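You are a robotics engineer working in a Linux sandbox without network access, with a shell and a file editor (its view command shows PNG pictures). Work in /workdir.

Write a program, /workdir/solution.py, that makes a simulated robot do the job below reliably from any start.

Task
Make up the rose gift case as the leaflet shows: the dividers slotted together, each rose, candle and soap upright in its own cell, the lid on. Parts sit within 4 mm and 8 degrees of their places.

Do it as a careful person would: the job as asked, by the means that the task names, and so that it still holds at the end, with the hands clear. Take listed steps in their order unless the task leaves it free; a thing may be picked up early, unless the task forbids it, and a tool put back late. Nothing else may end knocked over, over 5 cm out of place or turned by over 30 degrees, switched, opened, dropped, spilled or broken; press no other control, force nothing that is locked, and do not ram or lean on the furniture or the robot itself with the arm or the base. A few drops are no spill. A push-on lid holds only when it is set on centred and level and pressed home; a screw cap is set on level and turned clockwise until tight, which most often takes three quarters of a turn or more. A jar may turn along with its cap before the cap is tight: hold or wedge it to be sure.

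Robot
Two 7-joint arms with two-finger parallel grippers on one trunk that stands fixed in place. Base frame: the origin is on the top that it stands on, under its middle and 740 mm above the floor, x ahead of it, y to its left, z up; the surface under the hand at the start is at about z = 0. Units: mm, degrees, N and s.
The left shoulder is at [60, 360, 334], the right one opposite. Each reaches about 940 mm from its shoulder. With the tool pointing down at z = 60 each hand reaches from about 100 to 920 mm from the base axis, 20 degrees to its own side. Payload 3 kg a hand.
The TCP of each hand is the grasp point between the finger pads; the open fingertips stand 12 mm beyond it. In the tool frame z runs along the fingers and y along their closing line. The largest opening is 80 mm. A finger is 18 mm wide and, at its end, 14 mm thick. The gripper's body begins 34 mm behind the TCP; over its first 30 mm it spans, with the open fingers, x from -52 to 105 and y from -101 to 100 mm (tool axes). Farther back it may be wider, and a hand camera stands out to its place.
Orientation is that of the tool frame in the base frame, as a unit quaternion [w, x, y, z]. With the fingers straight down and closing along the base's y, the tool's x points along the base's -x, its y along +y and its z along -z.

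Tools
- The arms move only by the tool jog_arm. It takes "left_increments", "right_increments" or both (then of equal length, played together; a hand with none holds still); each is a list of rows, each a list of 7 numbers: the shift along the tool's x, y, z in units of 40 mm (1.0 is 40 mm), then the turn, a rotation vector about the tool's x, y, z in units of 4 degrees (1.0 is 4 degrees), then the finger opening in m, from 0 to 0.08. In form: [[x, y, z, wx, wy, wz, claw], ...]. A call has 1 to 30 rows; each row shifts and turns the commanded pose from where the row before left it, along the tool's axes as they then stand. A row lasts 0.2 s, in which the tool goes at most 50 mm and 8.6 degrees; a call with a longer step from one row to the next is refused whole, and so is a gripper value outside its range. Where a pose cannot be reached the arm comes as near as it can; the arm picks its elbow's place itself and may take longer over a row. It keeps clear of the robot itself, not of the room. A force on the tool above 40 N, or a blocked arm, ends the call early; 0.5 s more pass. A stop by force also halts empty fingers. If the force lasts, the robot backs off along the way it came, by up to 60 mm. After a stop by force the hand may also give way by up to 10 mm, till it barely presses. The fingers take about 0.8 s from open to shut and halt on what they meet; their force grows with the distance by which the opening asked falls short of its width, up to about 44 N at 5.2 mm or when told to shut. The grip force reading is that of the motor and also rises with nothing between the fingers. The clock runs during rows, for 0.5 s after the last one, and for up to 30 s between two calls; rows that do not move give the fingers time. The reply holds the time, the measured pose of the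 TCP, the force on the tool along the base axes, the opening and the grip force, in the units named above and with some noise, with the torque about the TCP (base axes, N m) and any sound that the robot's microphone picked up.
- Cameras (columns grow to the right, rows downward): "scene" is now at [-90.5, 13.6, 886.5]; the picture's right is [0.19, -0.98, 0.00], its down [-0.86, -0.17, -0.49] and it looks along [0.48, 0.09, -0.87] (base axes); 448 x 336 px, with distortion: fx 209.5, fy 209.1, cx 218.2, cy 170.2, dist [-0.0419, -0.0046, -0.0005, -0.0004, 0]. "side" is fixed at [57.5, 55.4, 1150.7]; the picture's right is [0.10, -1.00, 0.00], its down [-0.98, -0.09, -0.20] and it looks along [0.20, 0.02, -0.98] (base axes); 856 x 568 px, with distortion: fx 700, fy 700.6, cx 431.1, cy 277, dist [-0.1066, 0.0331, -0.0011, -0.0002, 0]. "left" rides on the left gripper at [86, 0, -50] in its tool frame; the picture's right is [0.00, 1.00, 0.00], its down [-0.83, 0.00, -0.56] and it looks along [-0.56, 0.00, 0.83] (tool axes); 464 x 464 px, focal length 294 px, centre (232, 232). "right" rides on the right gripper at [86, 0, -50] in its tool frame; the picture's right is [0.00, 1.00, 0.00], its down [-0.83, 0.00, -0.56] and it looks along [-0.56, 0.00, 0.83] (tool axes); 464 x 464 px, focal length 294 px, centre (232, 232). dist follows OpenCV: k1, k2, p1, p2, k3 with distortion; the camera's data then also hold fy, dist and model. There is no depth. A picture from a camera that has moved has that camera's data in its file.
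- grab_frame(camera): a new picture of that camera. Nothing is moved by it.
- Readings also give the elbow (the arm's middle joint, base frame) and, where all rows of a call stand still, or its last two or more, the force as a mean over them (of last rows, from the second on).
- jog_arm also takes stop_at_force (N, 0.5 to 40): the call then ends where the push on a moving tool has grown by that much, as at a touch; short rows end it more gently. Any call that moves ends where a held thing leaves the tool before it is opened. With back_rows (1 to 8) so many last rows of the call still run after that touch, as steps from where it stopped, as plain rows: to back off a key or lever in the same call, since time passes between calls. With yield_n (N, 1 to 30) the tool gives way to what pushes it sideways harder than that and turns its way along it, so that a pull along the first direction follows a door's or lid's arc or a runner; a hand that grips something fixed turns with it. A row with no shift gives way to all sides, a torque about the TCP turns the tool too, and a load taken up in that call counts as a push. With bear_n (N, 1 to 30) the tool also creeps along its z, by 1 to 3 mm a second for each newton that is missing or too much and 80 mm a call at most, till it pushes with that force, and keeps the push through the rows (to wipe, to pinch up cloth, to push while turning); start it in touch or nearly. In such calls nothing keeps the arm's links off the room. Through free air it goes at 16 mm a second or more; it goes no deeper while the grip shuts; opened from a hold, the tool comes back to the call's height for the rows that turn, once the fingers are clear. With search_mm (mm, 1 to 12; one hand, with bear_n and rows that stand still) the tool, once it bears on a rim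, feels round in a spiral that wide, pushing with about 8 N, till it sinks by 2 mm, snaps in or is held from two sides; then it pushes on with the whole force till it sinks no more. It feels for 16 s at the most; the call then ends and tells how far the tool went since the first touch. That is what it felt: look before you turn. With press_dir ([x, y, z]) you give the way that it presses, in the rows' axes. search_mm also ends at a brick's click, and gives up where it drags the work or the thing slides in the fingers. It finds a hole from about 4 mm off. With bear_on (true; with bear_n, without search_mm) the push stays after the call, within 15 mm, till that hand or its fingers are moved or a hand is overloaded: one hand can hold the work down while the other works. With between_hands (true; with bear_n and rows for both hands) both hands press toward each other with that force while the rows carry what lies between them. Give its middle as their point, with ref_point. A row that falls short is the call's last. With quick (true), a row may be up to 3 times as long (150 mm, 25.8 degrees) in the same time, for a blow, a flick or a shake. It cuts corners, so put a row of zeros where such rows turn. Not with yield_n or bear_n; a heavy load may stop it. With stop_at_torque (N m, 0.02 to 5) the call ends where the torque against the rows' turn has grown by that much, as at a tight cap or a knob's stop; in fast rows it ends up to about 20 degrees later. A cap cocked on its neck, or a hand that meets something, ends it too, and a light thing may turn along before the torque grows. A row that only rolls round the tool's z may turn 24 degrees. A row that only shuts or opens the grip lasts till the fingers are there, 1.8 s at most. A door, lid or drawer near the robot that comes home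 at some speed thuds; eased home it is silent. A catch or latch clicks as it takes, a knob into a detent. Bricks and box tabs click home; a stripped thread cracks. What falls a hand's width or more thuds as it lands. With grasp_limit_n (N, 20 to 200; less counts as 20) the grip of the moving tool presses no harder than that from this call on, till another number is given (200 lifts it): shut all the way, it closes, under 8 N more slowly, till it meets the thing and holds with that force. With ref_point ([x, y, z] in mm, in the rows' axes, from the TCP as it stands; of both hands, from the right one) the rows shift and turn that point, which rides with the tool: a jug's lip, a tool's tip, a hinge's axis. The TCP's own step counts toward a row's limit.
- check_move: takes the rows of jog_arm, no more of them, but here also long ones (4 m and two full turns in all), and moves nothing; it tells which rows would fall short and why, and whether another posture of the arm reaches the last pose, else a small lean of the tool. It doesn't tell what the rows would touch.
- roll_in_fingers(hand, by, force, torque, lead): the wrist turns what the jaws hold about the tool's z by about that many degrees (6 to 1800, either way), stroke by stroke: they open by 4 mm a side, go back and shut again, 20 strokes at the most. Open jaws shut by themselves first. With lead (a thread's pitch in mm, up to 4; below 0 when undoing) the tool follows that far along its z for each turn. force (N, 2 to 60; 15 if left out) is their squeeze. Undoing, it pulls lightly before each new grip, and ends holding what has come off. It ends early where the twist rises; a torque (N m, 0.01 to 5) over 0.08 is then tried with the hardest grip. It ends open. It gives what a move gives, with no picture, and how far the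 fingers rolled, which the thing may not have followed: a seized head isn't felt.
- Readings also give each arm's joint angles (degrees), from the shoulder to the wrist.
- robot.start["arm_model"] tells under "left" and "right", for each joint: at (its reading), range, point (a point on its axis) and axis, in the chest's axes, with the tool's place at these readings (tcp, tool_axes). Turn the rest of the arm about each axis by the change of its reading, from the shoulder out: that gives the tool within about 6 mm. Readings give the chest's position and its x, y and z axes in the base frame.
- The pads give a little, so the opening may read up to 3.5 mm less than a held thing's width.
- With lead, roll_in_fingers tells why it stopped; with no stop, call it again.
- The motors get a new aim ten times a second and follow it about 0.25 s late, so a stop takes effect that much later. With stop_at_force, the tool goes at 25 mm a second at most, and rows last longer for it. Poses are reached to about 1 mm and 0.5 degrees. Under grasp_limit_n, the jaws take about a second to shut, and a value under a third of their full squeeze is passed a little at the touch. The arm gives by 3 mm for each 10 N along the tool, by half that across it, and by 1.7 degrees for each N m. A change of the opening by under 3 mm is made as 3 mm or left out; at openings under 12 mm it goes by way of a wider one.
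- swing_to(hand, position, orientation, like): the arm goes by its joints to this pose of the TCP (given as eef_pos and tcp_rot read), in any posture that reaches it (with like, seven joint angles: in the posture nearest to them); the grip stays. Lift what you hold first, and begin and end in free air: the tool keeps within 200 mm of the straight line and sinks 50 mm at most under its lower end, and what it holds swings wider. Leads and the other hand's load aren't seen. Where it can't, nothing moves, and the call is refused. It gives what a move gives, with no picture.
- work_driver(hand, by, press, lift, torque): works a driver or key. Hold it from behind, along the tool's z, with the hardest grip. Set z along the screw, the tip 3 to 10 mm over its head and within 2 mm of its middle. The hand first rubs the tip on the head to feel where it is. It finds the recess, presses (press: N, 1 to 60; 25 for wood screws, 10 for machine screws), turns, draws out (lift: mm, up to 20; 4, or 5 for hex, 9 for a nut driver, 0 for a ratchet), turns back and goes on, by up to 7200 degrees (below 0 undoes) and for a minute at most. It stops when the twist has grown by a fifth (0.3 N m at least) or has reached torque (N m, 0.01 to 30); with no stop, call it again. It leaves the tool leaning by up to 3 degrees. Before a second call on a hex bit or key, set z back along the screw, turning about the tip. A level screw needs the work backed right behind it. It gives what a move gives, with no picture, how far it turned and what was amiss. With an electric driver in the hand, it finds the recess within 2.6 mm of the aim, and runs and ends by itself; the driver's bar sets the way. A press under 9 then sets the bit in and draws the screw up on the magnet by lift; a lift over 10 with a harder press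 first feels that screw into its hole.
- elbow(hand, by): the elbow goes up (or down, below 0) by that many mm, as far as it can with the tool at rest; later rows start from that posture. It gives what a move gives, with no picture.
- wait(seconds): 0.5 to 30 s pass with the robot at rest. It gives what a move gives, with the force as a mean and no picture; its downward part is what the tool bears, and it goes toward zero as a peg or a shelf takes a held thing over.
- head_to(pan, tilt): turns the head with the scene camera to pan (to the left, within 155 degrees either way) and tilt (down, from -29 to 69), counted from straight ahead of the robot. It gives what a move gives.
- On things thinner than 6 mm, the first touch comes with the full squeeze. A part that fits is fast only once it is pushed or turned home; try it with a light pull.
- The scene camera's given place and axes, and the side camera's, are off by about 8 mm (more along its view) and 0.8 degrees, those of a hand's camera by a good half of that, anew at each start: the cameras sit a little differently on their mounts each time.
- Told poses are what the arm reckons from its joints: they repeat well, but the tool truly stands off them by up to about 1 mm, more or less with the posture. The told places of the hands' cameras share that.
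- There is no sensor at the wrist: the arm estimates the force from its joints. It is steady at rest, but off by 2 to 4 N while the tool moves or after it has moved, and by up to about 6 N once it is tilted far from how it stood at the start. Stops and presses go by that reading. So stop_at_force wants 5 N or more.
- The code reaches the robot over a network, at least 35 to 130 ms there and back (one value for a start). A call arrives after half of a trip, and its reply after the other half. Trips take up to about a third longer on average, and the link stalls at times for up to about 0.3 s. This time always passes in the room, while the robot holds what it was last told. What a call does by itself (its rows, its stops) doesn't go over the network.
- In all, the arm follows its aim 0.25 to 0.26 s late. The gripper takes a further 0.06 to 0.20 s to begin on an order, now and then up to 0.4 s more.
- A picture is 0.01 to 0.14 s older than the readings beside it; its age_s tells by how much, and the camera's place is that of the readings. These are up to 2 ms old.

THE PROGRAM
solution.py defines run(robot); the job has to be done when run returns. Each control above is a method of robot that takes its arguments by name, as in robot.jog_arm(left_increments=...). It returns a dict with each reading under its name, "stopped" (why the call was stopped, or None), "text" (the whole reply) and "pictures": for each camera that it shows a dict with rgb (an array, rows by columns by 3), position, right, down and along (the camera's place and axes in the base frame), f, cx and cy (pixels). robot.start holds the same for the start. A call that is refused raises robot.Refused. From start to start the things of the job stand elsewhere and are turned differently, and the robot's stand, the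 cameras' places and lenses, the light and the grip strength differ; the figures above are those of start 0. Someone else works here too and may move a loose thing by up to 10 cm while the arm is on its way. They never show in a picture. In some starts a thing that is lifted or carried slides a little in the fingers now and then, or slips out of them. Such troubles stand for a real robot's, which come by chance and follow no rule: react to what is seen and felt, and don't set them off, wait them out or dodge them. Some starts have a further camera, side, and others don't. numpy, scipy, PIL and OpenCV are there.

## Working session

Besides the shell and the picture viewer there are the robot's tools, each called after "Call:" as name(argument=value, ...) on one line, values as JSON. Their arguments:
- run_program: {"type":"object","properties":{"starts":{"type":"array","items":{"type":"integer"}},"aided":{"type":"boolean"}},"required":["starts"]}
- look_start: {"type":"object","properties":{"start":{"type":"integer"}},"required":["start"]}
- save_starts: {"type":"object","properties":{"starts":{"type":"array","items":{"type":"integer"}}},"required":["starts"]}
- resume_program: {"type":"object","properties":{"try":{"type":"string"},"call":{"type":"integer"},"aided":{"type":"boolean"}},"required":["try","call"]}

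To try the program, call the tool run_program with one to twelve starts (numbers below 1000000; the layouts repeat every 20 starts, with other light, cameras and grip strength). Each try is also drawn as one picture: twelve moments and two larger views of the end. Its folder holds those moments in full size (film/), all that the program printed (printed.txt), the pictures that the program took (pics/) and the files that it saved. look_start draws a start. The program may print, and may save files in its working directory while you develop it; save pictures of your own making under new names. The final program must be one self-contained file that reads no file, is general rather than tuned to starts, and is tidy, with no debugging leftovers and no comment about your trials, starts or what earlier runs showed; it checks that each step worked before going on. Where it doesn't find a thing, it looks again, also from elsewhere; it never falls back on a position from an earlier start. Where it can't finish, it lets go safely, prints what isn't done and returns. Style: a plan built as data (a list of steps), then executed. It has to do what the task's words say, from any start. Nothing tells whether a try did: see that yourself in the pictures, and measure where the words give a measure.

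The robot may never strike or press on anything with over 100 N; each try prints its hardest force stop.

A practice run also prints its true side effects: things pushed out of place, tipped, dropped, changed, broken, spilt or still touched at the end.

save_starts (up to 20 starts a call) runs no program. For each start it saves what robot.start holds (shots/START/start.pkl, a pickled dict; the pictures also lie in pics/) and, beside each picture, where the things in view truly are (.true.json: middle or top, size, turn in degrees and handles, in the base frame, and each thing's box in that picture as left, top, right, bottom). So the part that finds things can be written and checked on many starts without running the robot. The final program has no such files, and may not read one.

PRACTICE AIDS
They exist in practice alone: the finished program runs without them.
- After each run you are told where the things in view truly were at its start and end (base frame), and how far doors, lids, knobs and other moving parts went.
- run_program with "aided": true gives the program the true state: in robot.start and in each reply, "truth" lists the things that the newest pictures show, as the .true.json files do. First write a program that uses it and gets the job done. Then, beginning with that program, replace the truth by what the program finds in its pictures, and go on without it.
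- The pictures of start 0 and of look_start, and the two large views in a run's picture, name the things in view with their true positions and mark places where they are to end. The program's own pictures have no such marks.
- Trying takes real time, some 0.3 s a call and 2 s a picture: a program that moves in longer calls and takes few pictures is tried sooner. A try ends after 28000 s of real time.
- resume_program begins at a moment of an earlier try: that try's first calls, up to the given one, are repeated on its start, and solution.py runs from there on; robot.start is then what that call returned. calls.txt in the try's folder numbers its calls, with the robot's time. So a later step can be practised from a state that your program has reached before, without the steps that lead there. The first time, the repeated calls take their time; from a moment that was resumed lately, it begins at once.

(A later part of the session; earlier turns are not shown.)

```bash
cd /workdir && sed -n 48,100p src/b_motion.py; cat src/d2_fallen.py; cat src/z_dev.py
```

```text
        near = self.points[((self.points > ends.min(0) - enough) & (self.points < ends.max(0) + enough)).all(1)]
        return box_gaps(boxes, carry(inverse(tool), near)).min(initial=min(enough, self.gaps_to_room(ends).min()))

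    def let_through(self, options, opening, gap):
        """Those options that leave the hand a gap, the best first; more room counts in their favour."""
        boxes, passed = np.vstack([HAND_BOXES, finger_boxes(opening)]), []
        for option in options:
            room = min(self.gap_to_boxes(tool, boxes) for tool in option.way)
            if room >= gap:
                passed.append(replace(option, score=option.score + 2 * min(room, 10)))
        return best_first(passed)

    def gaps_to_balls(self, middles, radii):
        gaps = np.minimum(self.gaps_to_room(middles), self.tree.query(middles, distance_upper_bound=130)[0])
        return (gaps - radii).min(-1)


class Arm:
    """One arm with its hand: what it last read, where it is told to be, and how it gets elsewhere."""

    def __init__(self, robot, name):
        self.robot, self.name = robot, name
        self.chain = Chain(robot.start['arm_model'][name], robot.start['chest position'])
        self.side = np.sign(self.chain.shoulder[1])
        self.neighbour = NO_BALLS  # the other arm, where it rests
        self.load = NO_BOXES
        self.lens, self.cast = np.zeros(6), np.zeros(2)
        self.random = np.random.default_rng(0)
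        self.read(robot.start)
        self.aim, self.opening = self.tool, min(self.width, 80.0)

    def read(self, reply):
        w, x, y, z = reply[self.name + '_tcp_rot']
        self.tool = pose(reply[self.name + '_eef_pos'], Rotation.from_quat([x, y, z, w]).as_matrix())
        self.posture = np.array(reply[self.name + '_joint angles'], float)
        self.width = reply[self.name + '_width']
        self.force = np.array(reply[self.name + '_force'], float)

    def take_in(self, reply):
        """Reads the reply to a move, and raises if the move was cut short."""
        self.read(reply)
        why = reply['stopped']
        if why:
            self.aim = self.tool
            kind = Lost if 'left the' in why else Touched if 'force' in why or 'touch' in why else Stopped
            raise kind(f'the {self.name} arm {why}')

    def look(self):
        """A picture from the hand's camera, once the arm has come to rest."""
        self.read(self.robot.wait(seconds=0.5))
        return View(self.robot.grab_frame(camera=self.name)['pictures'][self.name], self)

    def boxes(self, opening=None):


# ---------------------------------------------------------------- finding a part that has fallen

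class Clues:
    """What some pictures show of a kind of part past some solids: its tints, and the edges beside them."""

    def __init__(self, views, kind, hidden):
        self.views, self.images = views, []
        for view in views:
            field = edge_field(np.log(view.rgb + 8), 0.05)
            body, foot = view.mask(*BODY_TINTS[kind]), view.mask(*FOOT_TINTS[kind])
            field *= cv2.dilate(body + foot, np.ones((5, 5), np.uint8))
            layers = np.dstack([field.real, field.imag, body, foot, np.ones_like(body)])
            self.images.append(np.float32(layers * view.clear_of(hidden)[..., None]))

    def at(self, lines):
        """How much an edge runs along some lines, and the body's and the foot's tint there.

        `lines(view)` gives rows of points and their directions."""
        total = 0
        for view, image in zip(self.views, self.images):
            points, directions = lines(view)
            pixels = view.project(points)
            across = unit(view.project(points + directions) - pixels) @ [1j, -1]
            values = sample(image, pixels)
            values[..., 1] = ((values[..., 0] - 1j * values[..., 1]) * across ** 2).real
            total = total + values[..., 1:]
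        return total[..., :3] / np.maximum(total[..., 3:], 0.7 * len(self.views))

    def rate(self, pattern, frames):
        """How well a pattern agrees with the pictures in each of some frames."""
        ratings = []
        for some in np.array_split(frames, len(frames) // 2000 + 1):
            found = self.at(lambda view: lines_of(pattern, some, view.eye))
            ratings.append((found * pattern.reshape(-1, *pattern.shape[-2:])[0, :, 6:]).sum((1, 2)))
        return np.concatenate(ratings)

    def climb(self, pattern, frame, spread):
        """The best frame near some frame, with its rating; `spread` is the size of the first steps."""
        random, middle = np.random.default_rng(0), pattern[..., :3].reshape(-1, 3).mean(0) * UP
        for scale in np.geomspace(1, 0.1, 10):
            steps = random.normal(0, scale, (150, 6)) * spread * (random.random((150, 6)) < 0.5)
            turns = Rotation.from_rotvec(steps[:, 3:], degrees=True).as_matrix()
            frames = np.vstack([[frame], frame @ about(middle, pose(steps[:, :3], turns))])
            ratings = self.rate(pattern, frames)
            frame = frames[ratings.argmax()]
        return ratings.max(), frame


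def lines_of(pattern, frames, eye):
    """A pattern's points and directions in some frames. A round part has a pattern for each angle of view."""
    rots = frames[:, :3, :3]
    if pattern.ndim == 3:
        sights = unit(np.einsum('nij,ni->nj', rots, eye - frames[:, :3, 3]) - WAIST * UP)
        rots = rots @ turn(2, bearing(sights.T))
        pattern = pattern[np.round(np.arccos(sights[:, 2]) / np.pi * (len(pattern) - 1)).astype(int)]
    rots = rots.transpose(0, 2, 1)
    return pattern[..., :3] @ rots + frames[:, None, :3, 3], pattern[..., 3:6] @ rots


def traits(xs, ys, zs, along=UP, edge=0.0, body=0.0, foot=0.0):
    """Rows of a pattern: a grid of points, the direction of an edge there, and what each clue counts for in all."""
    points = np.array(list(product(xs, ys, zs)), float)
    return np.c_[points, np.tile([*along, *np.divide([edge, body, foot], len(points))], (len(points), 1))]


def divider_pattern(kind):
    half, faces, lengthwise = DIVIDERS[kind], np.array([-0.5, 0.5]) * DIVIDER_THICKNESS, (1, 0, 0)
    slots, slotted, whole = ((CELL[0], (16, 21), (5, 10)) if kind == 'long divider' else (CELL[1], (5, 10), (16, 21)))
    slots = np.add.outer([-slots / 2, slots / 2], faces).ravel()
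    return np.vstack([
        traits(np.linspace(5 - half, half - 5, 10), faces, (0, DIVIDER_HEIGHT), lengthwise, edge=0.6),
        traits((-half - 6, half + 6), faces, (0, DIVIDER_HEIGHT), lengthwise, edge=-0.15),
        traits((-half, half), (0,), (6, 13, 20), edge=0.2),
        traits(slots, (0,), slotted, edge=0.2), traits(slots, (0,), whole, edge=-0.1),
        traits((10 - half, -50, 0, 50, half - 10), (0,), (7, 19), lengthwise, edge=-0.15, body=0.1)])


def straight_edges(view):
    """The long straight edges in a picture, each as the lines of sight to its two ends."""
    gray = np.uint8(np.clip(80 * np.log(view.rgb + 8).mean(2) - 200, 0, 255))
    ends = np.reshape(cv2.createLineSegmentDetector().detect(gray)[0], (-1, 2, 2))
    ends = ends[norm(ends[:, 0] - ends[:, 1]) > 30]
    return np.insert((ends - view.centre) / view.focal, 2, 1, axis=2) @ view.camera[:3, :3].T


def low_lines(clues, count=30):
    """Frames whose x axes lie along the straight edges, low and about level, that several pictures agree on."""
    lines = []
    for (first, sights), (second, others) in permutations([(view, straight_edges(view)) for view in clues.views], 2):
        normals = np.cross(others[:, 0], others[:, 1])
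        depths = normals @ (second.eye - first.eye) / (sights @ normals.T + 1e-9)
        lines.append((first.eye + depths[..., None] * sights[:, :, None]).transpose(0, 2, 1, 3).reshape(-1, 2, 3))
    lines = np.vstack(lines)
    spans = lines[:, 1] - lines[:, 0]
    lines = lines[(np.abs(lines[..., 2] - 35) < 38).all(1) & (np.abs(unit(spans)[:, 2]) < 0.45) & (norm(spans) < 195)]
    if not len(lines):
        raise Trouble('no straight edge is to be seen')
    middles, along, frames = lines.mean(1), unit(lines[:, 1] - lines[:, 0]), []
    ratings = clues.at(lambda _: (np.linspace(lines[:, 0], lines[:, 1], 10, axis=1), along[:, None]))[..., 0].mean(1)
    while not frames or len(frames) < count and ratings.max() > 0.4:
        k = ratings.argmax()
        across = unit(np.cross(UP, along[k]))
        frames.append(pose(middles[k], np.c_[along[k], across, np.cross(along[k], across)]))
        ratings[(norm(np.cross(lines - middles[k], along[k])).max(1) < 3) & (norm(middles - middles[k]) < 90)] = 0
    return frames


def spot_fallen_divider(views, kind, hidden):
    """The rating and the frame of what is most like a divider that may stand, lean or lie anyhow."""
    clues, pattern, guesses = Clues(views, kind, hidden), divider_pattern(kind), []
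    around = np.array([pose((shift, 0, 0), turn(0, roll)) @ pose(-z * UP)
                       for shift, roll, z in product(range(-78, 80, 4), range(0, 360, 10), (0, DIVIDER_HEIGHT))])
    for line in low_lines(clues):
        frames = line @ around
        frames = frames[(frames @ (*middle_of(kind), 1))[:, 2] > -2]
        ratings = clues.rate(pattern, frames)
        guesses.append((ratings.max(), frames[ratings.argmax()]))
    turned = about(middle_of(kind), pose(rot=turn(0, np.array([0, 180]))))
    return top_rated([clues.climb(pattern, frame, [2, 1.5, 1.5, 5, 1, 1])
                      for _, guess in top_rated(guesses)[:6] for frame in guess @ turned])[0]


def top_rated(pairs):
    return sorted(pairs, key=lambda pair: -pair[0])


def round_pattern(kind, angle, count=32):
    """A round part as it shows to an eye on the side of its x axis, at an angle to its z axis."""
    points = np.vstack([circle_points(radius, z, 48) for z, radius in PROFILES[kind]])
    seen = (points - WAIST * UP) @ turn(1, angle)
    flat = np.float32(seen[:, :2] / (220 - seen[:, 2:]))
    hull = np.pad(cv2.convexHull(flat, returnPoints=False).ravel(), (0, 1), 'wrap')
    run = np.r_[0, np.cumsum(norm(np.diff(flat[hull], axis=0)))]
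    line = np.array([np.interp(np.linspace(0, run[-1], 3 * count), run, each) for each in points[hull].T]).T
    edge = np.c_[line[1::3], unit(line[2::3] - line[::3]), np.tile([0.8 / count, 0, 0], (count, 1))]
    inside = np.c_[0.7 * line[::6] + 0.3 * WAIST * UP, np.tile([*UP, 0, 0.4 / count, 0.4 / count], (count // 2, 1))]
    band = (9, 13) if kind == 'candle' else (3, 8)
    return np.vstack([edge, inside, traits((np.interp(band[1], *PROFILES[kind].T),), (-6, 0, 6), band, foot=0.25),
                      traits((18,), (-8, 0, 8), (24, 32), foot=-0.25)])


def spot_fallen_round(views, kind, places, hidden):
    """The rating and the frame of what is most like a round part at some places in or on the case."""
    clues, found = Clues(views, kind, hidden), []
    pattern = np.array([round_pattern(kind, angle) for angle in range(0, 181, 4)])
    for tilt, foot in product((0, 30, 85, 180), (CASE_FLOOR, CASE_TOP, CASE_FLOOR + 2 * WAIST)):
        rots = turn(2, np.arange(0, 360, 30 if 0 < tilt < 180 else 360)) @ turn(0, tilt)
        frames = (pose(places[:, None] + (foot + WAIST) * UP, rots) @ pose(-WAIST * UP)).reshape(-1, 4, 4)
        found.append(clues.climb(pattern, frames[clues.rate(pattern, frames).argmax()], [2.5, 2.5, 2.5, 9, 9, 0]))
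    return top_rated(found)[0]

import pickle, time, traceback, base64, zlib
np.set_printoptions(linewidth=250, suppress=True, precision=1)
_LOG = open('log.txt', 'w'); _DATA = []; _STATES = []; _STATE = dict(n=0, truth=None, t=0, call=0)
def LOG(*a):
    print(*[round(float(x), 2) if isinstance(x, (float, np.floating)) else x for x in a], file=_LOG, flush=True)
def SNAP(arm, tag):
    _STATE['tag'] = tag; return arm.look()
class Spy:
    def __init__(s, r): s._r = r; s.start = r.start; s.Refused = r.Refused
    def __getattr__(s, n):
        f = getattr(s._r, n)
        def g(**k):
            try: o = f(**k)
            except Exception as e:
                LOG('  ##', n, 'REFUSED', e); raise
            _STATE['call'] += 1
            h = k.get('hand') or ('left' if 'left_increments' in k else 'right')
            if o.get('truth'): _STATE['truth'] = o['truth']
            if n == 'check_move':
                if 'short' in o['text']: LOG('  ##', n, o['text'][:150])
            elif n not in ('grab_frame', 'wait'):
                LOG('  ##', _STATE['call'], n[:5], h[0], o['time_s'], np.array(o[h + '_eef_pos']), np.round(o[h + '_joint angles']).astype(int), len(k.get(h + '_increments', [])), 'F', np.array(o[h + '_force']), 'w', o[h + '_width'], o['stopped'] or '', o['text'][o['text'].find('sound'):][:60] if 'sound' in o['text'] else '')
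            return o
        return g
def _plain(t): return (t.kind, t.frame.copy(), t.step and (t.step.kind, t.step.cell), t.fallen)
_look = Arm.look
def look(self):
    _STATE['truth'] = None
    v = _look(self); tag = _STATE.pop('tag', None) or '/'.join(f.name for f in traceback.extract_stack()[-7:-1] if f.name not in ('run', 'views_of', 'go_look', '<listcomp>', 'tries', 'work', 'attempt_'))
    job = _STATE['job']; v.number = len(_DATA)
    _DATA.append(dict(tag=tag, hand=self.name, pic=v.picture, tool=v.tool, width=v.width, lens=self.lens.copy(), cast=self.cast.copy(), truth=_STATE['truth'],
                      things=[_plain(t) for t in job.scene.things], held=job.held and (job.held.kind, job.hold.copy())))
    LOG('  pic', v.number, tag)
    return v
Arm.look = look
_vinit = View.__init__
def vinit(self, picture, arm): self.picture = picture; _vinit(self, picture, arm)
View.__init__ = vinit
_ARM = ('neighbour', 'load', 'lens', 'cast', 'aim', 'opening', 'tool', 'posture', 'width')
def _dump(job):
    s = job.scene
    return dict(call=_STATE['call'], pic=len(_DATA), things=[_plain(t) for t in s.things], room=s.room.copy(), mat=s.mat.astype('f2'), wood=s.wood.astype('f2'),
                arms=[{k: np.copy(getattr(a, k)) for k in _ARM} for a in job.arms], arm=job.arms.index(job.arm), last_seen=dict(s.last_seen), done=[(t.kind, t.cell) for t in job.done], dropped=set(job.dropped), failures=job.failures,
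                held=job.held and _plain(job.held), hold=job.hold, start={k: v for k, v in job.robot.start.items() if k not in ('pictures', 'truth', 'text')})
def _restore(job, d):
    s = job.scene; mk = lambda t: Thing(t[0], t[1], t[2] and Step(*t[2]), *t[3:])
    s.things = [mk(t) for t in d['things']]; s.room = d['room']; s.mat = d['mat'].astype('f4'); s.wood = d['wood'].astype('f4')
    for a, e in zip(job.arms, d['arms']):
        for k in _ARM: setattr(a, k, e[k] if e[k].ndim else float(e[k]))
    job.arm = job.arms[d['arm']]; s.last_seen = d.get('last_seen', {}); job.done = {Step(*t) for t in d['done']} if 'done' in d else {t.step for t in s.things if t.step}; job.dropped = d.get('dropped', set()); job.failures = d.get('failures', 0); job.held = d['held'] and mk(d['held']); job.hold = d['hold']
def MARK(job, tag=''):
    _STATES.append(_dump(job)); LOG('  state', len(_STATES) - 1, 'call', _STATE['call'], tag)
_attempt = Job.attempt
def attempt_(self, step): MARK(self); return _attempt(self, step)
Job.attempt = attempt_
RESUME = None
_jinit = Job.__init__
def jinit(self, robot):
    _STATE['job'] = self
    if RESUME:
        d = pickle.loads(zlib.decompress(base64.b64decode(RESUME))); robot.start = d['start']; _STATE['call'] = d['call']
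    _jinit(self, robot)
    if RESUME: _restore(self, d); self.prepare = lambda: None
Job.__init__ = jinit
MAIN = run
def run(robot):
    t0 = time.process_time(); spy = Spy(robot)
    try: MAIN(spy)
    except BaseException:
        LOG(traceback.format_exc()); print(traceback.format_exc()[-600:])
    finally:
        LOG('cpu', time.process_time() - t0)
        for d in _DATA:
            p = dict(d['pic']); p['rgb'] = cv2.imencode('.png', np.asarray(p['rgb']))[1]; d['pic'] = p
        pickle.dump(dict(data=_DATA, states=_STATES, start={k: v for k, v in spy.start.items() if k != 'pictures'}), open('data.pkl', 'wb'))
```

```bash
cd /workdir && cat src/d_vision.py
```

```text
# ---------------------------------------------------------------- pictures

TINTS = {  # 100 log(red / green) and 100 log(blue / green), which shade does not change
    'wood': (17, -27), 'mat': (21, -16), 'wax': (4, -14), 'white': (0, -2), 'slate': (-3, 10),
    'purple': (23, 43), 'red': (70, 10), 'green': (-30, -45), 'gold': (25, -60)}
BODY_TINTS = {'red rose': ('red',), 'white rose': ('white', 'wax'), 'candle': ('wax', 'white'), 'soap': ('purple',),
              **dict.fromkeys(DIVIDERS, ('wood',))}
FOOT_TINTS = {'red rose': ('green',), 'white rose': ('green',), 'candle': ('gold',), 'soap': (),
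              **dict.fromkeys(DIVIDERS, ())}
TINTS_OF = {kind: BODY_TINTS[kind] + FOOT_TINTS[kind] for kind in BODY_TINTS}


def blurred(picture):
    return cv2.GaussianBlur(picture['rgb'].astype(np.float32), (0, 0), 0.7)


def tint_of(rgb):
    return 100 * np.log((rgb[..., ::2] + 4) / (rgb[..., 1:2] + 4))


def sample(image, pixels):
    """The values of an image at some pixels, 0 outside it."""
    grid = np.ascontiguousarray(pixels, np.float32)
    grid = grid.reshape(len(grid), -1, 2)
    return cv2.remap(image, grid, None, cv2.INTER_LINEAR).reshape(pixels.shape[:-1] + image.shape[2:])


def edge_field(image, faint=0.04):
    """For each pixel, twice the angle of the slope there, as a complex number whose size is near 1 at a clear edge."""
    down, across = np.gradient(image, axis=(0, 1))
    slopes = (across + 1j * down) ** 2
    return slopes.sum(2) / (np.abs(slopes).sum(2) + faint ** 2)


class View:
    """A picture from the camera on a hand."""

    def __init__(self, picture, arm):
        self.arm, self.tool, self.width = arm, arm.tool, arm.width
        self.told = pose(picture['position'], np.array([picture[axis] for axis in ('right', 'down', 'along')]).T)
        self.focal, self.centre = picture['f'], np.array([picture['cx'], picture['cy']]) - 0.5
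        self.rgb = blurred(picture)
        self.blue = self.rgb[..., 2].copy()
        self.gold = 30 * (np.sqrt(self.rgb[..., 1] + 4) - np.sqrt(self.blue + 4))
        self.tint = tint_of(self.rgb)
        self.refresh()

    def refresh(self):
        """Applies what is known of the camera's true place and colour cast."""
        self.camera = self.told @ small_pose(self.arm.lens)
        self.eye = self.camera[:3, 3]
        gaps = norm(self.tint[..., None, :] - np.float32(self.arm.cast + np.array(list(TINTS.values()))))
        self.labels = gaps.argmin(-1).astype(np.uint8)
        fingers = self.covered([carry(self.tool, box_corners([box])) for box in finger_boxes(self.width)], 8)
        self.free = 1 - fingers

    def align(self, seen, true):
        """Shifts the camera so that what it shows at one pose comes to lie at another."""
        self.camera = true @ inverse(seen) @ self.camera
        self.eye = self.camera[:3, 3]

    def pixels(self, points):
        """Pixels of points that are given in the camera's frame."""
        return self.centre + self.focal * points[..., :2] / np.maximum(points[..., 2:], 1.0)

    def project(self, points):
        return self.pixels(carry(inverse(self.camera), points))

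    def covered(self, solids, margin):
        """The pixels that some convex solids, given by their points, cover."""
        mask = np.zeros(self.blue.shape, np.uint8)
        for solid in solids:
            hull = cv2.convexHull(self.project(solid).clip(-4000, 4000).astype(np.int32))
            cv2.fillConvexPoly(mask, hull, 1)
            cv2.polylines(mask, [hull], True, 1, 2 * margin + 1)
        return mask.astype(np.float32)

    def clear_of(self, solids):
        """The pixels that show neither the fingers nor some solids."""
        return self.free * (1 - self.covered(solids, 2))

    def mask(self, *tints):
        return np.float32([name in tints for name in TINTS])[self.labels]

    def shows(self, points):
        points = np.atleast_2d(points)
        return (sample(self.free, self.project(points)) > 0.99) & self.overlooks(points)

    def overlooks(self, points):
        """Whether some points are near enough, or seen steeply enough, to tell what stands there."""
        sights = self.eye - points
        return norm(sights[..., :2]) < np.maximum(1.15 * sights[..., 2], 250)


def colour_cast(views):
    """How far a camera shifts the tints, judged by the table top."""
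    tints, cast = np.vstack([view.tint[::4, ::4].reshape(-1, 2) for view in views]), np.zeros(2)
    for _ in range(6):
        offsets = np.vstack([tints - TINTS['wood'], tints - TINTS['mat']])
        cast = np.median(offsets[norm(offsets - cast) < 6], axis=0)
    return cast


class Chart:
    """A grid over the table, onto which pictures are laid."""

    def __init__(self, step, low=(90.0, -800.0), high=(720.0, 800.0)):
        self.step = step
        self.places = np.stack(np.meshgrid(*(np.arange(a, b, step) for a, b in zip(low, high)), indexing='ij'), -1)

    def lay(self, views, image_of, z, hidden=()):
        """The mean of some images over a level plane, and where any of them shows it past some solids."""
        points = np.dstack([self.places, np.full(self.places.shape[:2], z)])
        total, count = np.zeros((2,) + points.shape[:2], np.float32)
        for view in views:
            pixels = view.project(points)
            weight = sample(view.clear_of(hidden), pixels) * view.overlooks(points)
            total += weight * sample(image_of(view), pixels)
            count += weight
        return total / np.maximum(count, 1e-3), np.minimum(count, 1)

    def mean_over(self, layer, points):
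        """For each place, the mean of a layer over some points laid out around that place."""
        cells = np.round(points[:, :2] / self.step).astype(int)
        reach = np.abs(cells).max(0)
        kernel = np.zeros(2 * reach + 1, np.float32)
        np.add.at(kernel, tuple((cells + reach).T), 1 / len(points))
        return cv2.filter2D(layer, -1, kernel, borderType=cv2.BORDER_CONSTANT)

    def best_places(self, rate, yaws, count=1, apart=25.0):
        """The level frames that rate highest, with their ratings; `rate` gives a layer for each rotation."""
        ratings = np.array([rate(turn(2, yaw)) for yaw in yaws])
        best, found = ratings.max(0), []
        for _ in range(count):
            cell = np.unravel_index(best.argmax(), best.shape)
            found.append((best[cell], pose([*self.places[cell], 0], turn(2, yaws[ratings[:, *cell].argmax()]))))
            best[norm(self.places - self.places[cell]) < apart] = -np.inf
        return found


# ---------------------------------------------------------------- fitting parts with straight edges

ROUNDED = -1.0


def make_marks(points, along, outward, style=0.0):
    """Points on an edge of a part, each with the edge's direction and the way to its darker side.

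    With a width as `style` they lie on a bright line instead; a ROUNDED edge is sharp only as a skyline."""
    points = np.atleast_2d(points)
    return np.c_[points, np.tile([*along, *outward, style], (len(points), 1))]


def rectangle_marks(half, z, sign=1, style=0.0):
    ends = corners(half, z)
    return np.vstack([make_marks(line_points(a, b, 4)[2:-2], unit(b - a), sign * np.cross(unit(b - a), UP), style)
                      for a, b in zip(np.roll(ends, 1, axis=0), ends)])


def match_marks(view, image, free, seen, marks, reach):
    """Searches an image across each mark; `seen` is the part's pose in the camera's frame.

    Returns which marks are in sight, which of them were found, where, and their normals."""
    points, along, outward, style = np.split(marks, [3, 6, 9], axis=1)
    local = carry(seen, points)
    pixels = view.pixels(local)
    normals = unit(view.pixels(carry(seen, points + 0.5 * along)) - pixels)[:, ::-1] * [1, -1]
    normals[np.sum((view.pixels(carry(seen, points + 0.5 * outward)) - pixels) * normals, 1) < 0] *= -1
    offsets = np.arange(-reach, reach + 0.1, 0.25)

    def profile(shift):
        return sample(image, pixels[:, None] + (offsets + shift)[..., None] * normals[:, None])

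    half = np.maximum(style * view.focal / np.maximum(local[:, 2:], 30) / 2, 1.0)
    crest = (profile(1 - half) + profile(half - 1) - profile(-1 - half) - profile(half + 1)) / 2
    strength = np.where(style > 0, crest, profile(-1.0) - profile(1.0))
    best = strength.argmax(1)
    middle = np.clip(best, 1, len(offsets) - 2)
    before, peak, after = (strength[np.arange(len(best)), middle + k] for k in (-1, 0, 1))
    shifts = offsets[middle] + 0.125 * (before - after) / np.minimum(before - 2 * peak + after, -1e-6)
    shown = (local[:, 2] > 20) & (sample(free, pixels + np.array([-4, 4])[:, None, None] * normals).min(0) > 0.99)
    shown &= (style[:, 0] != ROUNDED) | (np.sum(outward @ seen[:3, :3].T * unit(local), 1) > 0.25)
    return shown, shown & (best == middle) & (peak > 6), pixels + shifts[:, None] * normals, normals


@dataclass
class Fit:
    values: np.ndarray
    shown: np.ndarray  # for each view and mark, whether the mark is in sight
    met: np.ndarray  # and whether it lies on an edge

    def shares(self):
        return self.met.sum(1) / np.maximum(self.shown.sum(1), 1)


def fit_marks(views, channel, marks, seen, spread, reaches, hidden=()):
    """Fits some values, which start at 0 and may be off by `spread`, so that marks lie on the edges seen.

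    `seen(values, view)` is the part's pose in that view's camera frame."""
    values, spread = np.zeros(len(spread)), np.array(spread, float)
    frees = [view.clear_of(hidden) for view in views]

    def errors(x):
        return [np.sum((view.pixels(carry(seen(x, view), marks[:, :3])) - pixels) * normals, 1)
                for view, (_, _, pixels, normals) in zip(views, matches)]

    for reach in reaches:
        matches = [match_marks(view, getattr(view, channel), free, seen(values, view), marks, reach)
                   for view, free in zip(views, frees)]
        used = np.concatenate([match[1] for match in matches])
        for _ in range(4):
            error = np.concatenate(errors(values))
            slopes = np.array([np.concatenate(errors(values + 0.01 * axis)) - error
                               for axis in np.eye(len(values))]) / 0.01
            weighted = slopes * used / (1 + (error / (0.25 * reach + 0.2)) ** 2)
            values = values - np.linalg.solve(weighted @ slopes.T + np.diag(spread ** -2.0),
                                              weighted @ error + values * spread ** -2.0)
    return Fit(values, np.array([match[0] for match in matches]),
               np.array([match[1] for match in matches]) & (np.abs(errors(values)) < 1.5))


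def level_change(values):
    """A pose from a shift in x and y and a turn about z."""
    return pose([values[0], values[1], 0], turn(2, values[2]))


CASE_MARKS = np.vstack([rectangle_marks(np.add(CASE_RIM, 0.3), CASE_TOP, style=ROUNDED),
                        rectangle_marks(np.subtract(CASE_INSIDE, 0.3), CASE_TOP, -1)])
LID_MARKS = np.vstack([rectangle_marks(LID_FRAME, z, style=2.5) for z in (3.2, LID_TOP - 1.8)])


def spot_case(views):
    """Where the case about is, by its white rim."""
    chart = Chart(3.0)
    blue, _ = chart.lay(views, lambda view: view.blue / (cv2.blur(view.blue, (41, 41)) + 10), CASE_TOP)
    inside, rim, outside = (ring_points(np.add(CASE_INSIDE, grown), 0, 2) for grown in (-9, 3.5, 13))

    def rate(rot):
        return 3 * chart.mean_over(blue, rim @ rot.T) - chart.mean_over(blue, np.vstack([inside, outside, outside])
                                                                         @ rot.T) * 3

    return chart.best_places(rate, np.arange(0, 180, 3))[0][1]


def both_ways(frame):
    """A frame and the same turned by a quarter, as a rough look may mistake a box's length for its width."""
    return [frame, frame @ pose(rot=turn(2, 90))]


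def fit_level(views, marks, frame, spread, reaches, hidden=()):
    """Shifts and turns a part in its own plane until its marks lie on the edges seen."""
    fit = fit_marks(views, 'blue', marks, lambda x, view: inverse(view.camera) @ frame @ level_change(x),
                    spread, reaches, hidden)
    return frame @ level_change(fit.values), fit


def fit_free(views, channel, marks, frame, spread, reaches, hidden=()):
    """As `fit_level`, but in all six ways that a part can move."""
    fit = fit_marks(views, channel, marks, lambda x, view: inverse(view.camera) @ frame @ small_pose(x),
                    spread, reaches, hidden)
    return frame @ small_pose(fit.values), fit


def best_fit(results):
    """Of some results that each end in a fit, the one with the most marks met."""
    return max(results, key=lambda result: result[-1].met.sum())


def refit_case(view, frame, hidden):
    """Where one close picture shows the case, or None if that is not within a few mm of a frame."""
    found, fit = fit_free([view], 'blue', CASE_MARKS, frame, [20, 20, 0.3, 0.1, 0.1, 10], (8, 4, 3, 3), hidden)
    along = np.abs(CASE_MARKS[:, 3]) > 0.5
    share = min(fit.met[0, sides].sum() / (fit.shown[0, sides].sum() + 8) for sides in (along, ~along))
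    LOG('case', fit.values, share)
    return found if share > 0.5 and difference(found, frame)[0] < 6 else None


def fit_lens(views, frame):
    """Fits the case's place together with the error of the camera's mounting."""
    lens = views[0].arm.lens

    def seen(x, view):
        return inverse(view.told @ small_pose(lens + x[3:])) @ frame @ level_change(x)

    fit = fit_marks(views, 'blue', CASE_MARKS, seen, [20, 20, 10, 6, 6, 10, 1, 1, 1], (14, 10, 7, 5, 3, 2, 2))
    return frame @ level_change(fit.values), lens + fit.values[3:], fit


def spot_leaflet(views):
    """Where the leaflet's foot is, by its edge against the table."""
    chart = Chart(4.0, high=(760.0, 800.0))
    paper, seen = chart.lay(views, lambda view: view.mask('white', 'wax', 'slate'), 0)
    paper = (paper - 0.5) * seen
    sheet = sheet_points((12, LEAFLET_HALF - 4), 0, 4)
    beside = np.vstack([sheet_points((12, 10), 0, 4) + (16, side * (LEAFLET_HALF + 22), 0) for side in (1, -1)])

    def rate(rot):
        return (chart.mean_over(paper, (sheet + (14, 0, 0)) @ rot.T) - 0.2 * chart.mean_over(paper, beside @ rot.T)
                - chart.mean_over(paper, (sheet * (0.5, 1, 1) - (8, 0, 0)) @ rot.T))

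    return chart.best_places(rate, np.arange(-20, 21, 2))[0]


def spot_lid(views, z):
    """Where the lid about is, by its gold frame and knob, if it stands at that height."""
    chart = Chart(3.0)
    ridges, _ = chart.lay(views, lambda view: cv2.blur(view.gold, (3, 3)) - cv2.blur(view.gold, (15, 15)), z + LID_TOP)
    gold, _ = chart.lay(views, lambda view: view.mask('gold'), z + KNOB_TOP - 5)
    knob = chart.mean_over(gold, sheet_points((6, 6), 0, 3))
    frame = ring_points(LID_FRAME, 0, 2)
    rating, place = chart.best_places(lambda rot: chart.mean_over(ridges.clip(-10, 20), frame @ rot.T) / 15 + knob,
                                      np.arange(0, 180, 3))[0]
    return rating, shifted(place, z * UP)


def fit_lid(views, heights, tilts):
    """The frame of the lid, if some pictures show it near one of some heights and tilts; else None."""
    guesses = []
    for rating, rough in (spot_lid(views, z) for z in heights):
        if rating > 0.9 and all(view.shows(rough[:3, 3])[0] for view in views[:2]):
            guesses += [frame @ about(LID_TOP * UP, small_pose([0, 0, 0, *tilt, 0]))
                        for frame in both_ways(rough) for tilt in tilts]
    if not guesses:
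        return None
    frame, fit = best_fit([fit_free(views, 'gold', LID_MARKS, guess, [10, 10, 6, 5, 5, 10], (11, 7, 4, 3, 2))
                           for guess in guesses])
    LOG('lid', frame[:3, 3], tilt_of(frame), fit.met.sum(), fit.shown.sum())
    return frame if fit.met.sum() > max(0.5 * fit.shown.sum(), 150) else None


def edge_marks(half):
    """The marks along a divider's top edge, up to some distance from its middle."""
    return make_marks(line_points((-half, 0, DIVIDER_HEIGHT), (half, 0, DIVIDER_HEIGHT), 2),
                      (1, 0, 0), (0, 1, 0), DIVIDER_THICKNESS)


def spot_edges(views, z, hidden):
    """The rough frames of what may be dividers that stand at a height, by their bright top edges."""
    def ridges(view):
        crests = cv2.morphologyEx(np.log(view.blue + 10), cv2.MORPH_TOPHAT, np.ones((9, 9), np.uint8))
        return cv2.blur(np.minimum(crests, 0.5) * view.clear_of(hidden), (3, 3))

    chart, line = Chart(3.0, high=(600.0, 800.0)), line_points((-84, 0, 0), (84, 0, 0), 1)
    layer, _ = chart.lay(views, ridges, z + DIVIDER_HEIGHT)
    places = chart.best_places(lambda rot: chart.mean_over(layer, line @ rot.T), np.arange(0, 180, 3), count=12)
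    return [shifted(frame, z * UP) for rating, frame in places if rating > 0.12]


def measure_divider(views, frame):
    """The divider whose top edge runs near a frame's x axis, if two pictures show all of it; else None."""
    frame = fit_free(views, 'blue', edge_marks(60), frame, [0.1, 10, 2, 0.01, 0.01, 5], (7, 4, 3))[0]
    frame, marks, lit = pose([*frame[:2, 3], ground_near(frame[2, 3])], turn(2, yaw_of(frame))), edge_marks(140), []
    for view in views:
        own, fit = fit_level([view], edge_marks(60), frame, [0.1, 3, 1], (4, 2))
        if fit.met.mean() > 0.7:
            fit = fit_level([view], marks, own, [0.1, 0.3, 0.1], (2,))[1]
            lit.append(fit.met[0] - 0.5 * fit.shown[0])
    if len(lit) < 2:
        return None
    rating, kind, middle = max((np.mean(lit, 0)[np.abs(marks[:, 0] - middle) < half].sum(), kind, middle)
                               for kind, half in DIVIDERS.items() for middle in np.arange(-49.5, 50))
    return Thing(kind, frame @ pose((middle, 0, 0))) if 0.33 < rating / DIVIDERS[kind] else None


def near_end_shift(view, kind, frame, reach):
    """How far a divider that is seen edge on lies shifted along its length, or None if its end doesn't show."""
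    eye = carry(inverse(frame), view.eye)
    end = np.sign(eye[0])
    outline_points = DIVIDER_END + (DIVIDERS[kind], 0)
    along, up = outline_points[np.argmax((outline_points[:, 0] - end * eye[0]) / (eye[2] - outline_points[:, 1]))]
    shifts, window = np.arange(-reach, reach, 0.2), 7
    points = np.array([[(end * (along + shift), across, up) for shift in shifts] for across in (0, -3, 3)])
    pixels = view.project(carry(frame, points))
    middle, left, right = np.where(sample(view.free, pixels) > 0.99, sample(view.gold, pixels), np.nan)
    drops = [np.convolve(line, np.repeat([-1, 1], window) / window, 'valid')
             for line in (middle, (middle - np.maximum(left, right)).clip(0))]
    drops = np.nan_to_num(np.minimum(*drops))
    return end * (shifts[drops.argmax() + window] - 0.1) if drops.max() > 8 else None


def refit_divider(view, kind, frame, spread):
    """The frame of a divider that is seen edge on, the share of its edge that was found, and its shift lengthwise."""
    frame, fit = fit_level([view], edge_marks(DIVIDERS[kind] - 4), frame, spread, (14, 8, 4, 3))
    shift = near_end_shift(view, kind, frame, 18)
    LOG('divider', fit.values, fit.met.sum(), fit.shown.sum(), shift)
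    return frame @ pose((shift or 0, 0, 0)), fit.shares()[0], shift


def fit_sunk_divider(views, kind, seat, hidden):
    """The frame of a divider in or on its grooves, or None. Either of its ends may be stuck on the rim."""
    half, guesses = DIVIDERS[kind], []
    for lifts in ((0, 0), (10, 10), (25, 25), (25, 0), (0, 25)):
        guesses.append(seat @ pose(np.mean(lifts) * UP, turn(1, np.degrees((lifts[0] - lifts[1]) / (2 * half)))))
    frame, fit = best_fit([fit_free(views, 'blue', edge_marks(half - 8), guess, [0.1, 2, 6, 0.1, 4, 1], (6, 3, 2),
                                    hidden) for guess in guesses])
    LOG('sunk', (inverse(seat) @ frame)[:3, 3], rotation_vector((inverse(seat) @ frame)[:3, :3]), fit.shares(), fit.shown.sum(1))
    return frame if fit.shares().min() > 0.45 else None


# ---------------------------------------------------------------- fitting round parts

def spread_directions(count):
    heights = 1 - (np.arange(count) + 0.5) * 2 / count
    return turn(2, np.arange(count) * 137.508)[:, :, 0] * np.sqrt(1 - heights ** 2)[:, None] + heights[:, None] * UP


AXES = np.vstack([UP, spread_directions(900)])
STANDING_FIRST = 0.08 * (AXES[:, 2] < 1) + 0.15 * (AXES[:, 2] < -0.2)


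def standing_along(axis, middle):
    """The frame of a round part with that axis and that middle."""
    rot = Rotation.align_vectors([axis], [UP])[0].as_matrix()
    return pose(middle - WAIST * axis, rot)


def outline(view, kind, middle, hidden=()):
    """Planes through the camera that touch a round part near a place: rows of a normal and an offset."""
    sight = middle - view.eye
    across = standing_along(unit(sight), middle)[:3, :2].T
    rays, radii = turn(2, np.arange(0, 360, 6))[:, :2, 0], np.arange(0, 42, 0.4)
    pixels = view.project(middle + radii[:, None] * (rays @ across)[:, None])
    inside = sample(view.mask(*TINTS_OF[kind]), pixels)
    banded = sample(view.mask(*FOOT_TINTS[kind]), pixels)
    last = np.cumsum((inside + 2.5 * banded)[:, :-12] - 0.5, 1).argmax(1)
    others = view.mask(*{'red', 'purple', 'green'} - set(TINTS_OF[kind]))
    clear = sample(view.clear_of(hidden) * (1 - others), pixels) > 0.7
    each = np.arange(len(rays))
    good = (last > 15) & (last < len(radii) - 14) & clear[each, last] & clear[each, last + 7]
    good &= inside[each, last + 7] < 0.5
    extents = np.where(good, (radii[last] + 0.2) * (rays @ rays.T), -np.inf)
    farthest = extents.argmax(1)
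    sure = (good & np.roll(good, 1) & np.roll(good, -1))[farthest] & (np.sum(rays * rays[farthest], 1) > 0.75)
    normals = unit(rays[sure] @ across * norm(sight) - extents.max(1)[sure, None] * unit(sight))
    return np.c_[normals, normals @ view.eye]


def overhang(kind, cosines, above=0.0):
    """How far a round part, above some height, reaches from its middle at these cosines to its axis."""
    heights, radii = PROFILES[kind].T
    cosines = np.clip(cosines, -1, 1)[..., None]
    return ((np.maximum(heights, above) - WAIST) * cosines + radii * np.sqrt(1 - cosines ** 2)).max(-1)


def body_share(views, kind, frame):
    """How much of a round part's outline, as far as it is in sight, is filled with its body's tint."""
    areas = [view.covered([Thing(kind, frame).points()], 0) * view.free for view in views]
    filled = sum((area * view.mask(*BODY_TINTS[kind])).sum() for area, view in zip(areas, views))
    return filled / max(np.sum(areas), 1)


def side_share(views, kind, frame, z):
    """How much of a round part's side shows its body's tint at a height, or 0.5 if none of it is in sight."""
    shares = [0.5]
    normals = circle_points(1, 0, 24) @ frame[:3, :3].T
    points = carry(frame, z * UP) + normals * np.interp(z, *PROFILES[kind].T)
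    for view in views:
        facing = view.shows(points) & (np.sum(unit(view.eye - points) * normals, 1) > 0.35)
        shares += list(sample(view.mask(*BODY_TINTS[kind]), view.project(points))[facing])
    return np.mean(shares)


def fit_round(views, kind, middle, hidden, axis=None):
    """The frame of a round part near a place on the table or a mat, and its misfit in mm. Its axis may be known."""
    axes, bias = (AXES, STANDING_FIRST) if axis is None else (np.array([axis]), 0)
    shaded = 9.0 * bool(FOOT_TINTS[kind])  # so much of its foot may be missed
    frame, misfit = None, np.inf
    for _ in range(2):
        planes = np.vstack([outline(view, kind, middle, hidden) for view in views])
        count = len(planes)
        if count < 20:
            return None, np.inf
        planes = np.vstack([planes] + [(0, 0, -1, 0)] * 6)
        normals, room = planes[:, :3], planes[:, 3] - planes[:, :3] @ middle
        most = overhang(kind, axes @ normals.T)
        least = overhang(kind, axes @ normals.T, above=shaded)
        least[:, count:] = most[:, count:]
        most[:, count:] += MAT_TOP
        likeliest = np.where(np.arange(len(planes)) < count, most - 0.2 * (most - least), np.nan)
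        shifts = np.zeros((len(axes), 3))
        for step in range(7):
            spans = room - shifts @ normals.T
            errors = spans - np.clip(spans, least, most)
            errors += 0.35 * np.nan_to_num(spans - errors - likeliest)
            weights = 1 / (1 + errors ** 2 * (step > 0))
            weighted = weights[..., None] * normals
            shifts += np.linalg.solve(weighted.transpose(0, 2, 1) @ normals + 0.02 * np.eye(3),
                                      np.einsum('anj,an->aj', weighted, errors)[..., None])[..., 0]
        costs = bias - np.log(weights).mean(1)
        rated = []
        for k in distinct(axes, costs):
            frame = standing_along(axes[k], middle + shifts[k])
            banded = side_share(views, kind, frame, 8) - side_share(views, kind, frame, 28)
            rated.append((costs[k] + 0.3 * banded * bool(FOOT_TINTS[kind]), k))
        best = min(rated)[1]
        middle = middle + shifts[best]
        frame, misfit = standing_along(axes[best], middle), np.percentile(np.abs(errors[best]), 75)
    return frame, misfit


def distinct(axes, costs, count=4):
    """The cheapest axes that lie well apart."""
    costs, found = costs.copy(), []
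    while len(found) < count and np.isfinite(costs).any():
        found.append(costs.argmin())
        costs[axes @ axes[found[-1]] > 0.8] = np.inf
    return found


RINGS = {  # seen from above: the outline's height, radius and raggedness, the weight of rings within, the least rating
    'candle': (38.5, 19.3, 0.6, 0, 0.6), 'soap': (27, 21.2, 1.0, 0, 0.5),
    'red rose': (32, 19.4, 1.2, 0, 0.5), 'white rose': (32, 19.8, 1.2, 0.6, 0.29)}


def fit_in_cell(view, kind, place):
    """The frame of a round part that stands upright near a place, by a picture from about above; or None."""
    z, radius, ragged, within, least = RINGS[kind]
    steps = np.arange(-80, 81) * 0.4
    grid = np.stack(np.meshgrid(steps, steps, z), -1)[:, :, 0]
    pixels, radii = view.project(carry(place, grid)), norm(grid[..., :2])
    tinted = cv2.GaussianBlur(sample(view.mask(*BODY_TINTS[kind]), pixels), (0, 0), 3)
    image = np.log(sample(view.rgb, pixels) + 8) if 'white' in BODY_TINTS[kind] else tinted[..., None]
    slopes = edge_field(image)
    rim, inner = np.exp(-0.5 * ((radii - radius) / ragged) ** 2), ((radii > 3) & (radii < 17)) / (radii + 1)
    rings = ((1 - within) * rim / rim.sum() + within * inner / inner.sum()) * np.exp(
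        2j * np.arctan2(grid[..., 1], grid[..., 0]))
    rating = sum(cv2.filter2D(part(slopes), -1, part(rings)) for part in (np.real, np.imag)) * (radii < 12)
    best = np.unravel_index(rating.argmax(), rating.shape)
    filled = tinted[norm(grid - grid[best]) < 15].mean()
    LOG('in cell', kind, grid[best][:2], rating[best], filled)
    return place @ pose(grid[best] * (1, 1, 0)) if rating[best] > least and filled > 0.6 else None


def spot_rounds(views, kind, hidden, room):
    """The rough middles of the round parts of about a kind's tint that some views show past some solids."""
    chart = Chart(3.0, (90.0, room[0, 1] + 30), room[1, :2] - 30)
    disc = np.vstack([circle_points(radius, 0, 12) for radius in (3, 7, 11, 14)])
    layer, _ = chart.lay(views, lambda view: view.mask(*TINTS_OF[kind]), WAIST + 10, hidden)
    rating = chart.mean_over(layer, disc) - 0.7 * chart.mean_over(layer, circle_points(36, 0, 40))
    return [frame[:3, 3] + (WAIST + 6) * UP
            for value, frame in chart.best_places(lambda _: rating, [0], count=7, apart=32) if value > 0.4]


def pale_kind(views, middle, hidden):
    """Whether a pale part is a candle, smooth with a gold band, or the white rose, creased with a green foot."""
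    creases, foot = [0.0], 0.0
    for view in views:
        near = view.covered([middle + 30 * spread_directions(60)], 0) * view.clear_of(hidden) > 0
        light = np.log(view.blue + 10)
        pale = cv2.erode(view.mask('white', 'wax'), np.ones((5, 5), np.uint8)) > 0
        creases += list(np.abs(light - cv2.GaussianBlur(light, (0, 0), 1.5))[near & pale])
        foot += (view.mask('green') - view.mask('gold'))[near].sum() / max(near.sum(), 1) / len(views)
    return 'white rose' if np.median(creases) + 0.2 * foot > 0.02 else 'candle'
```

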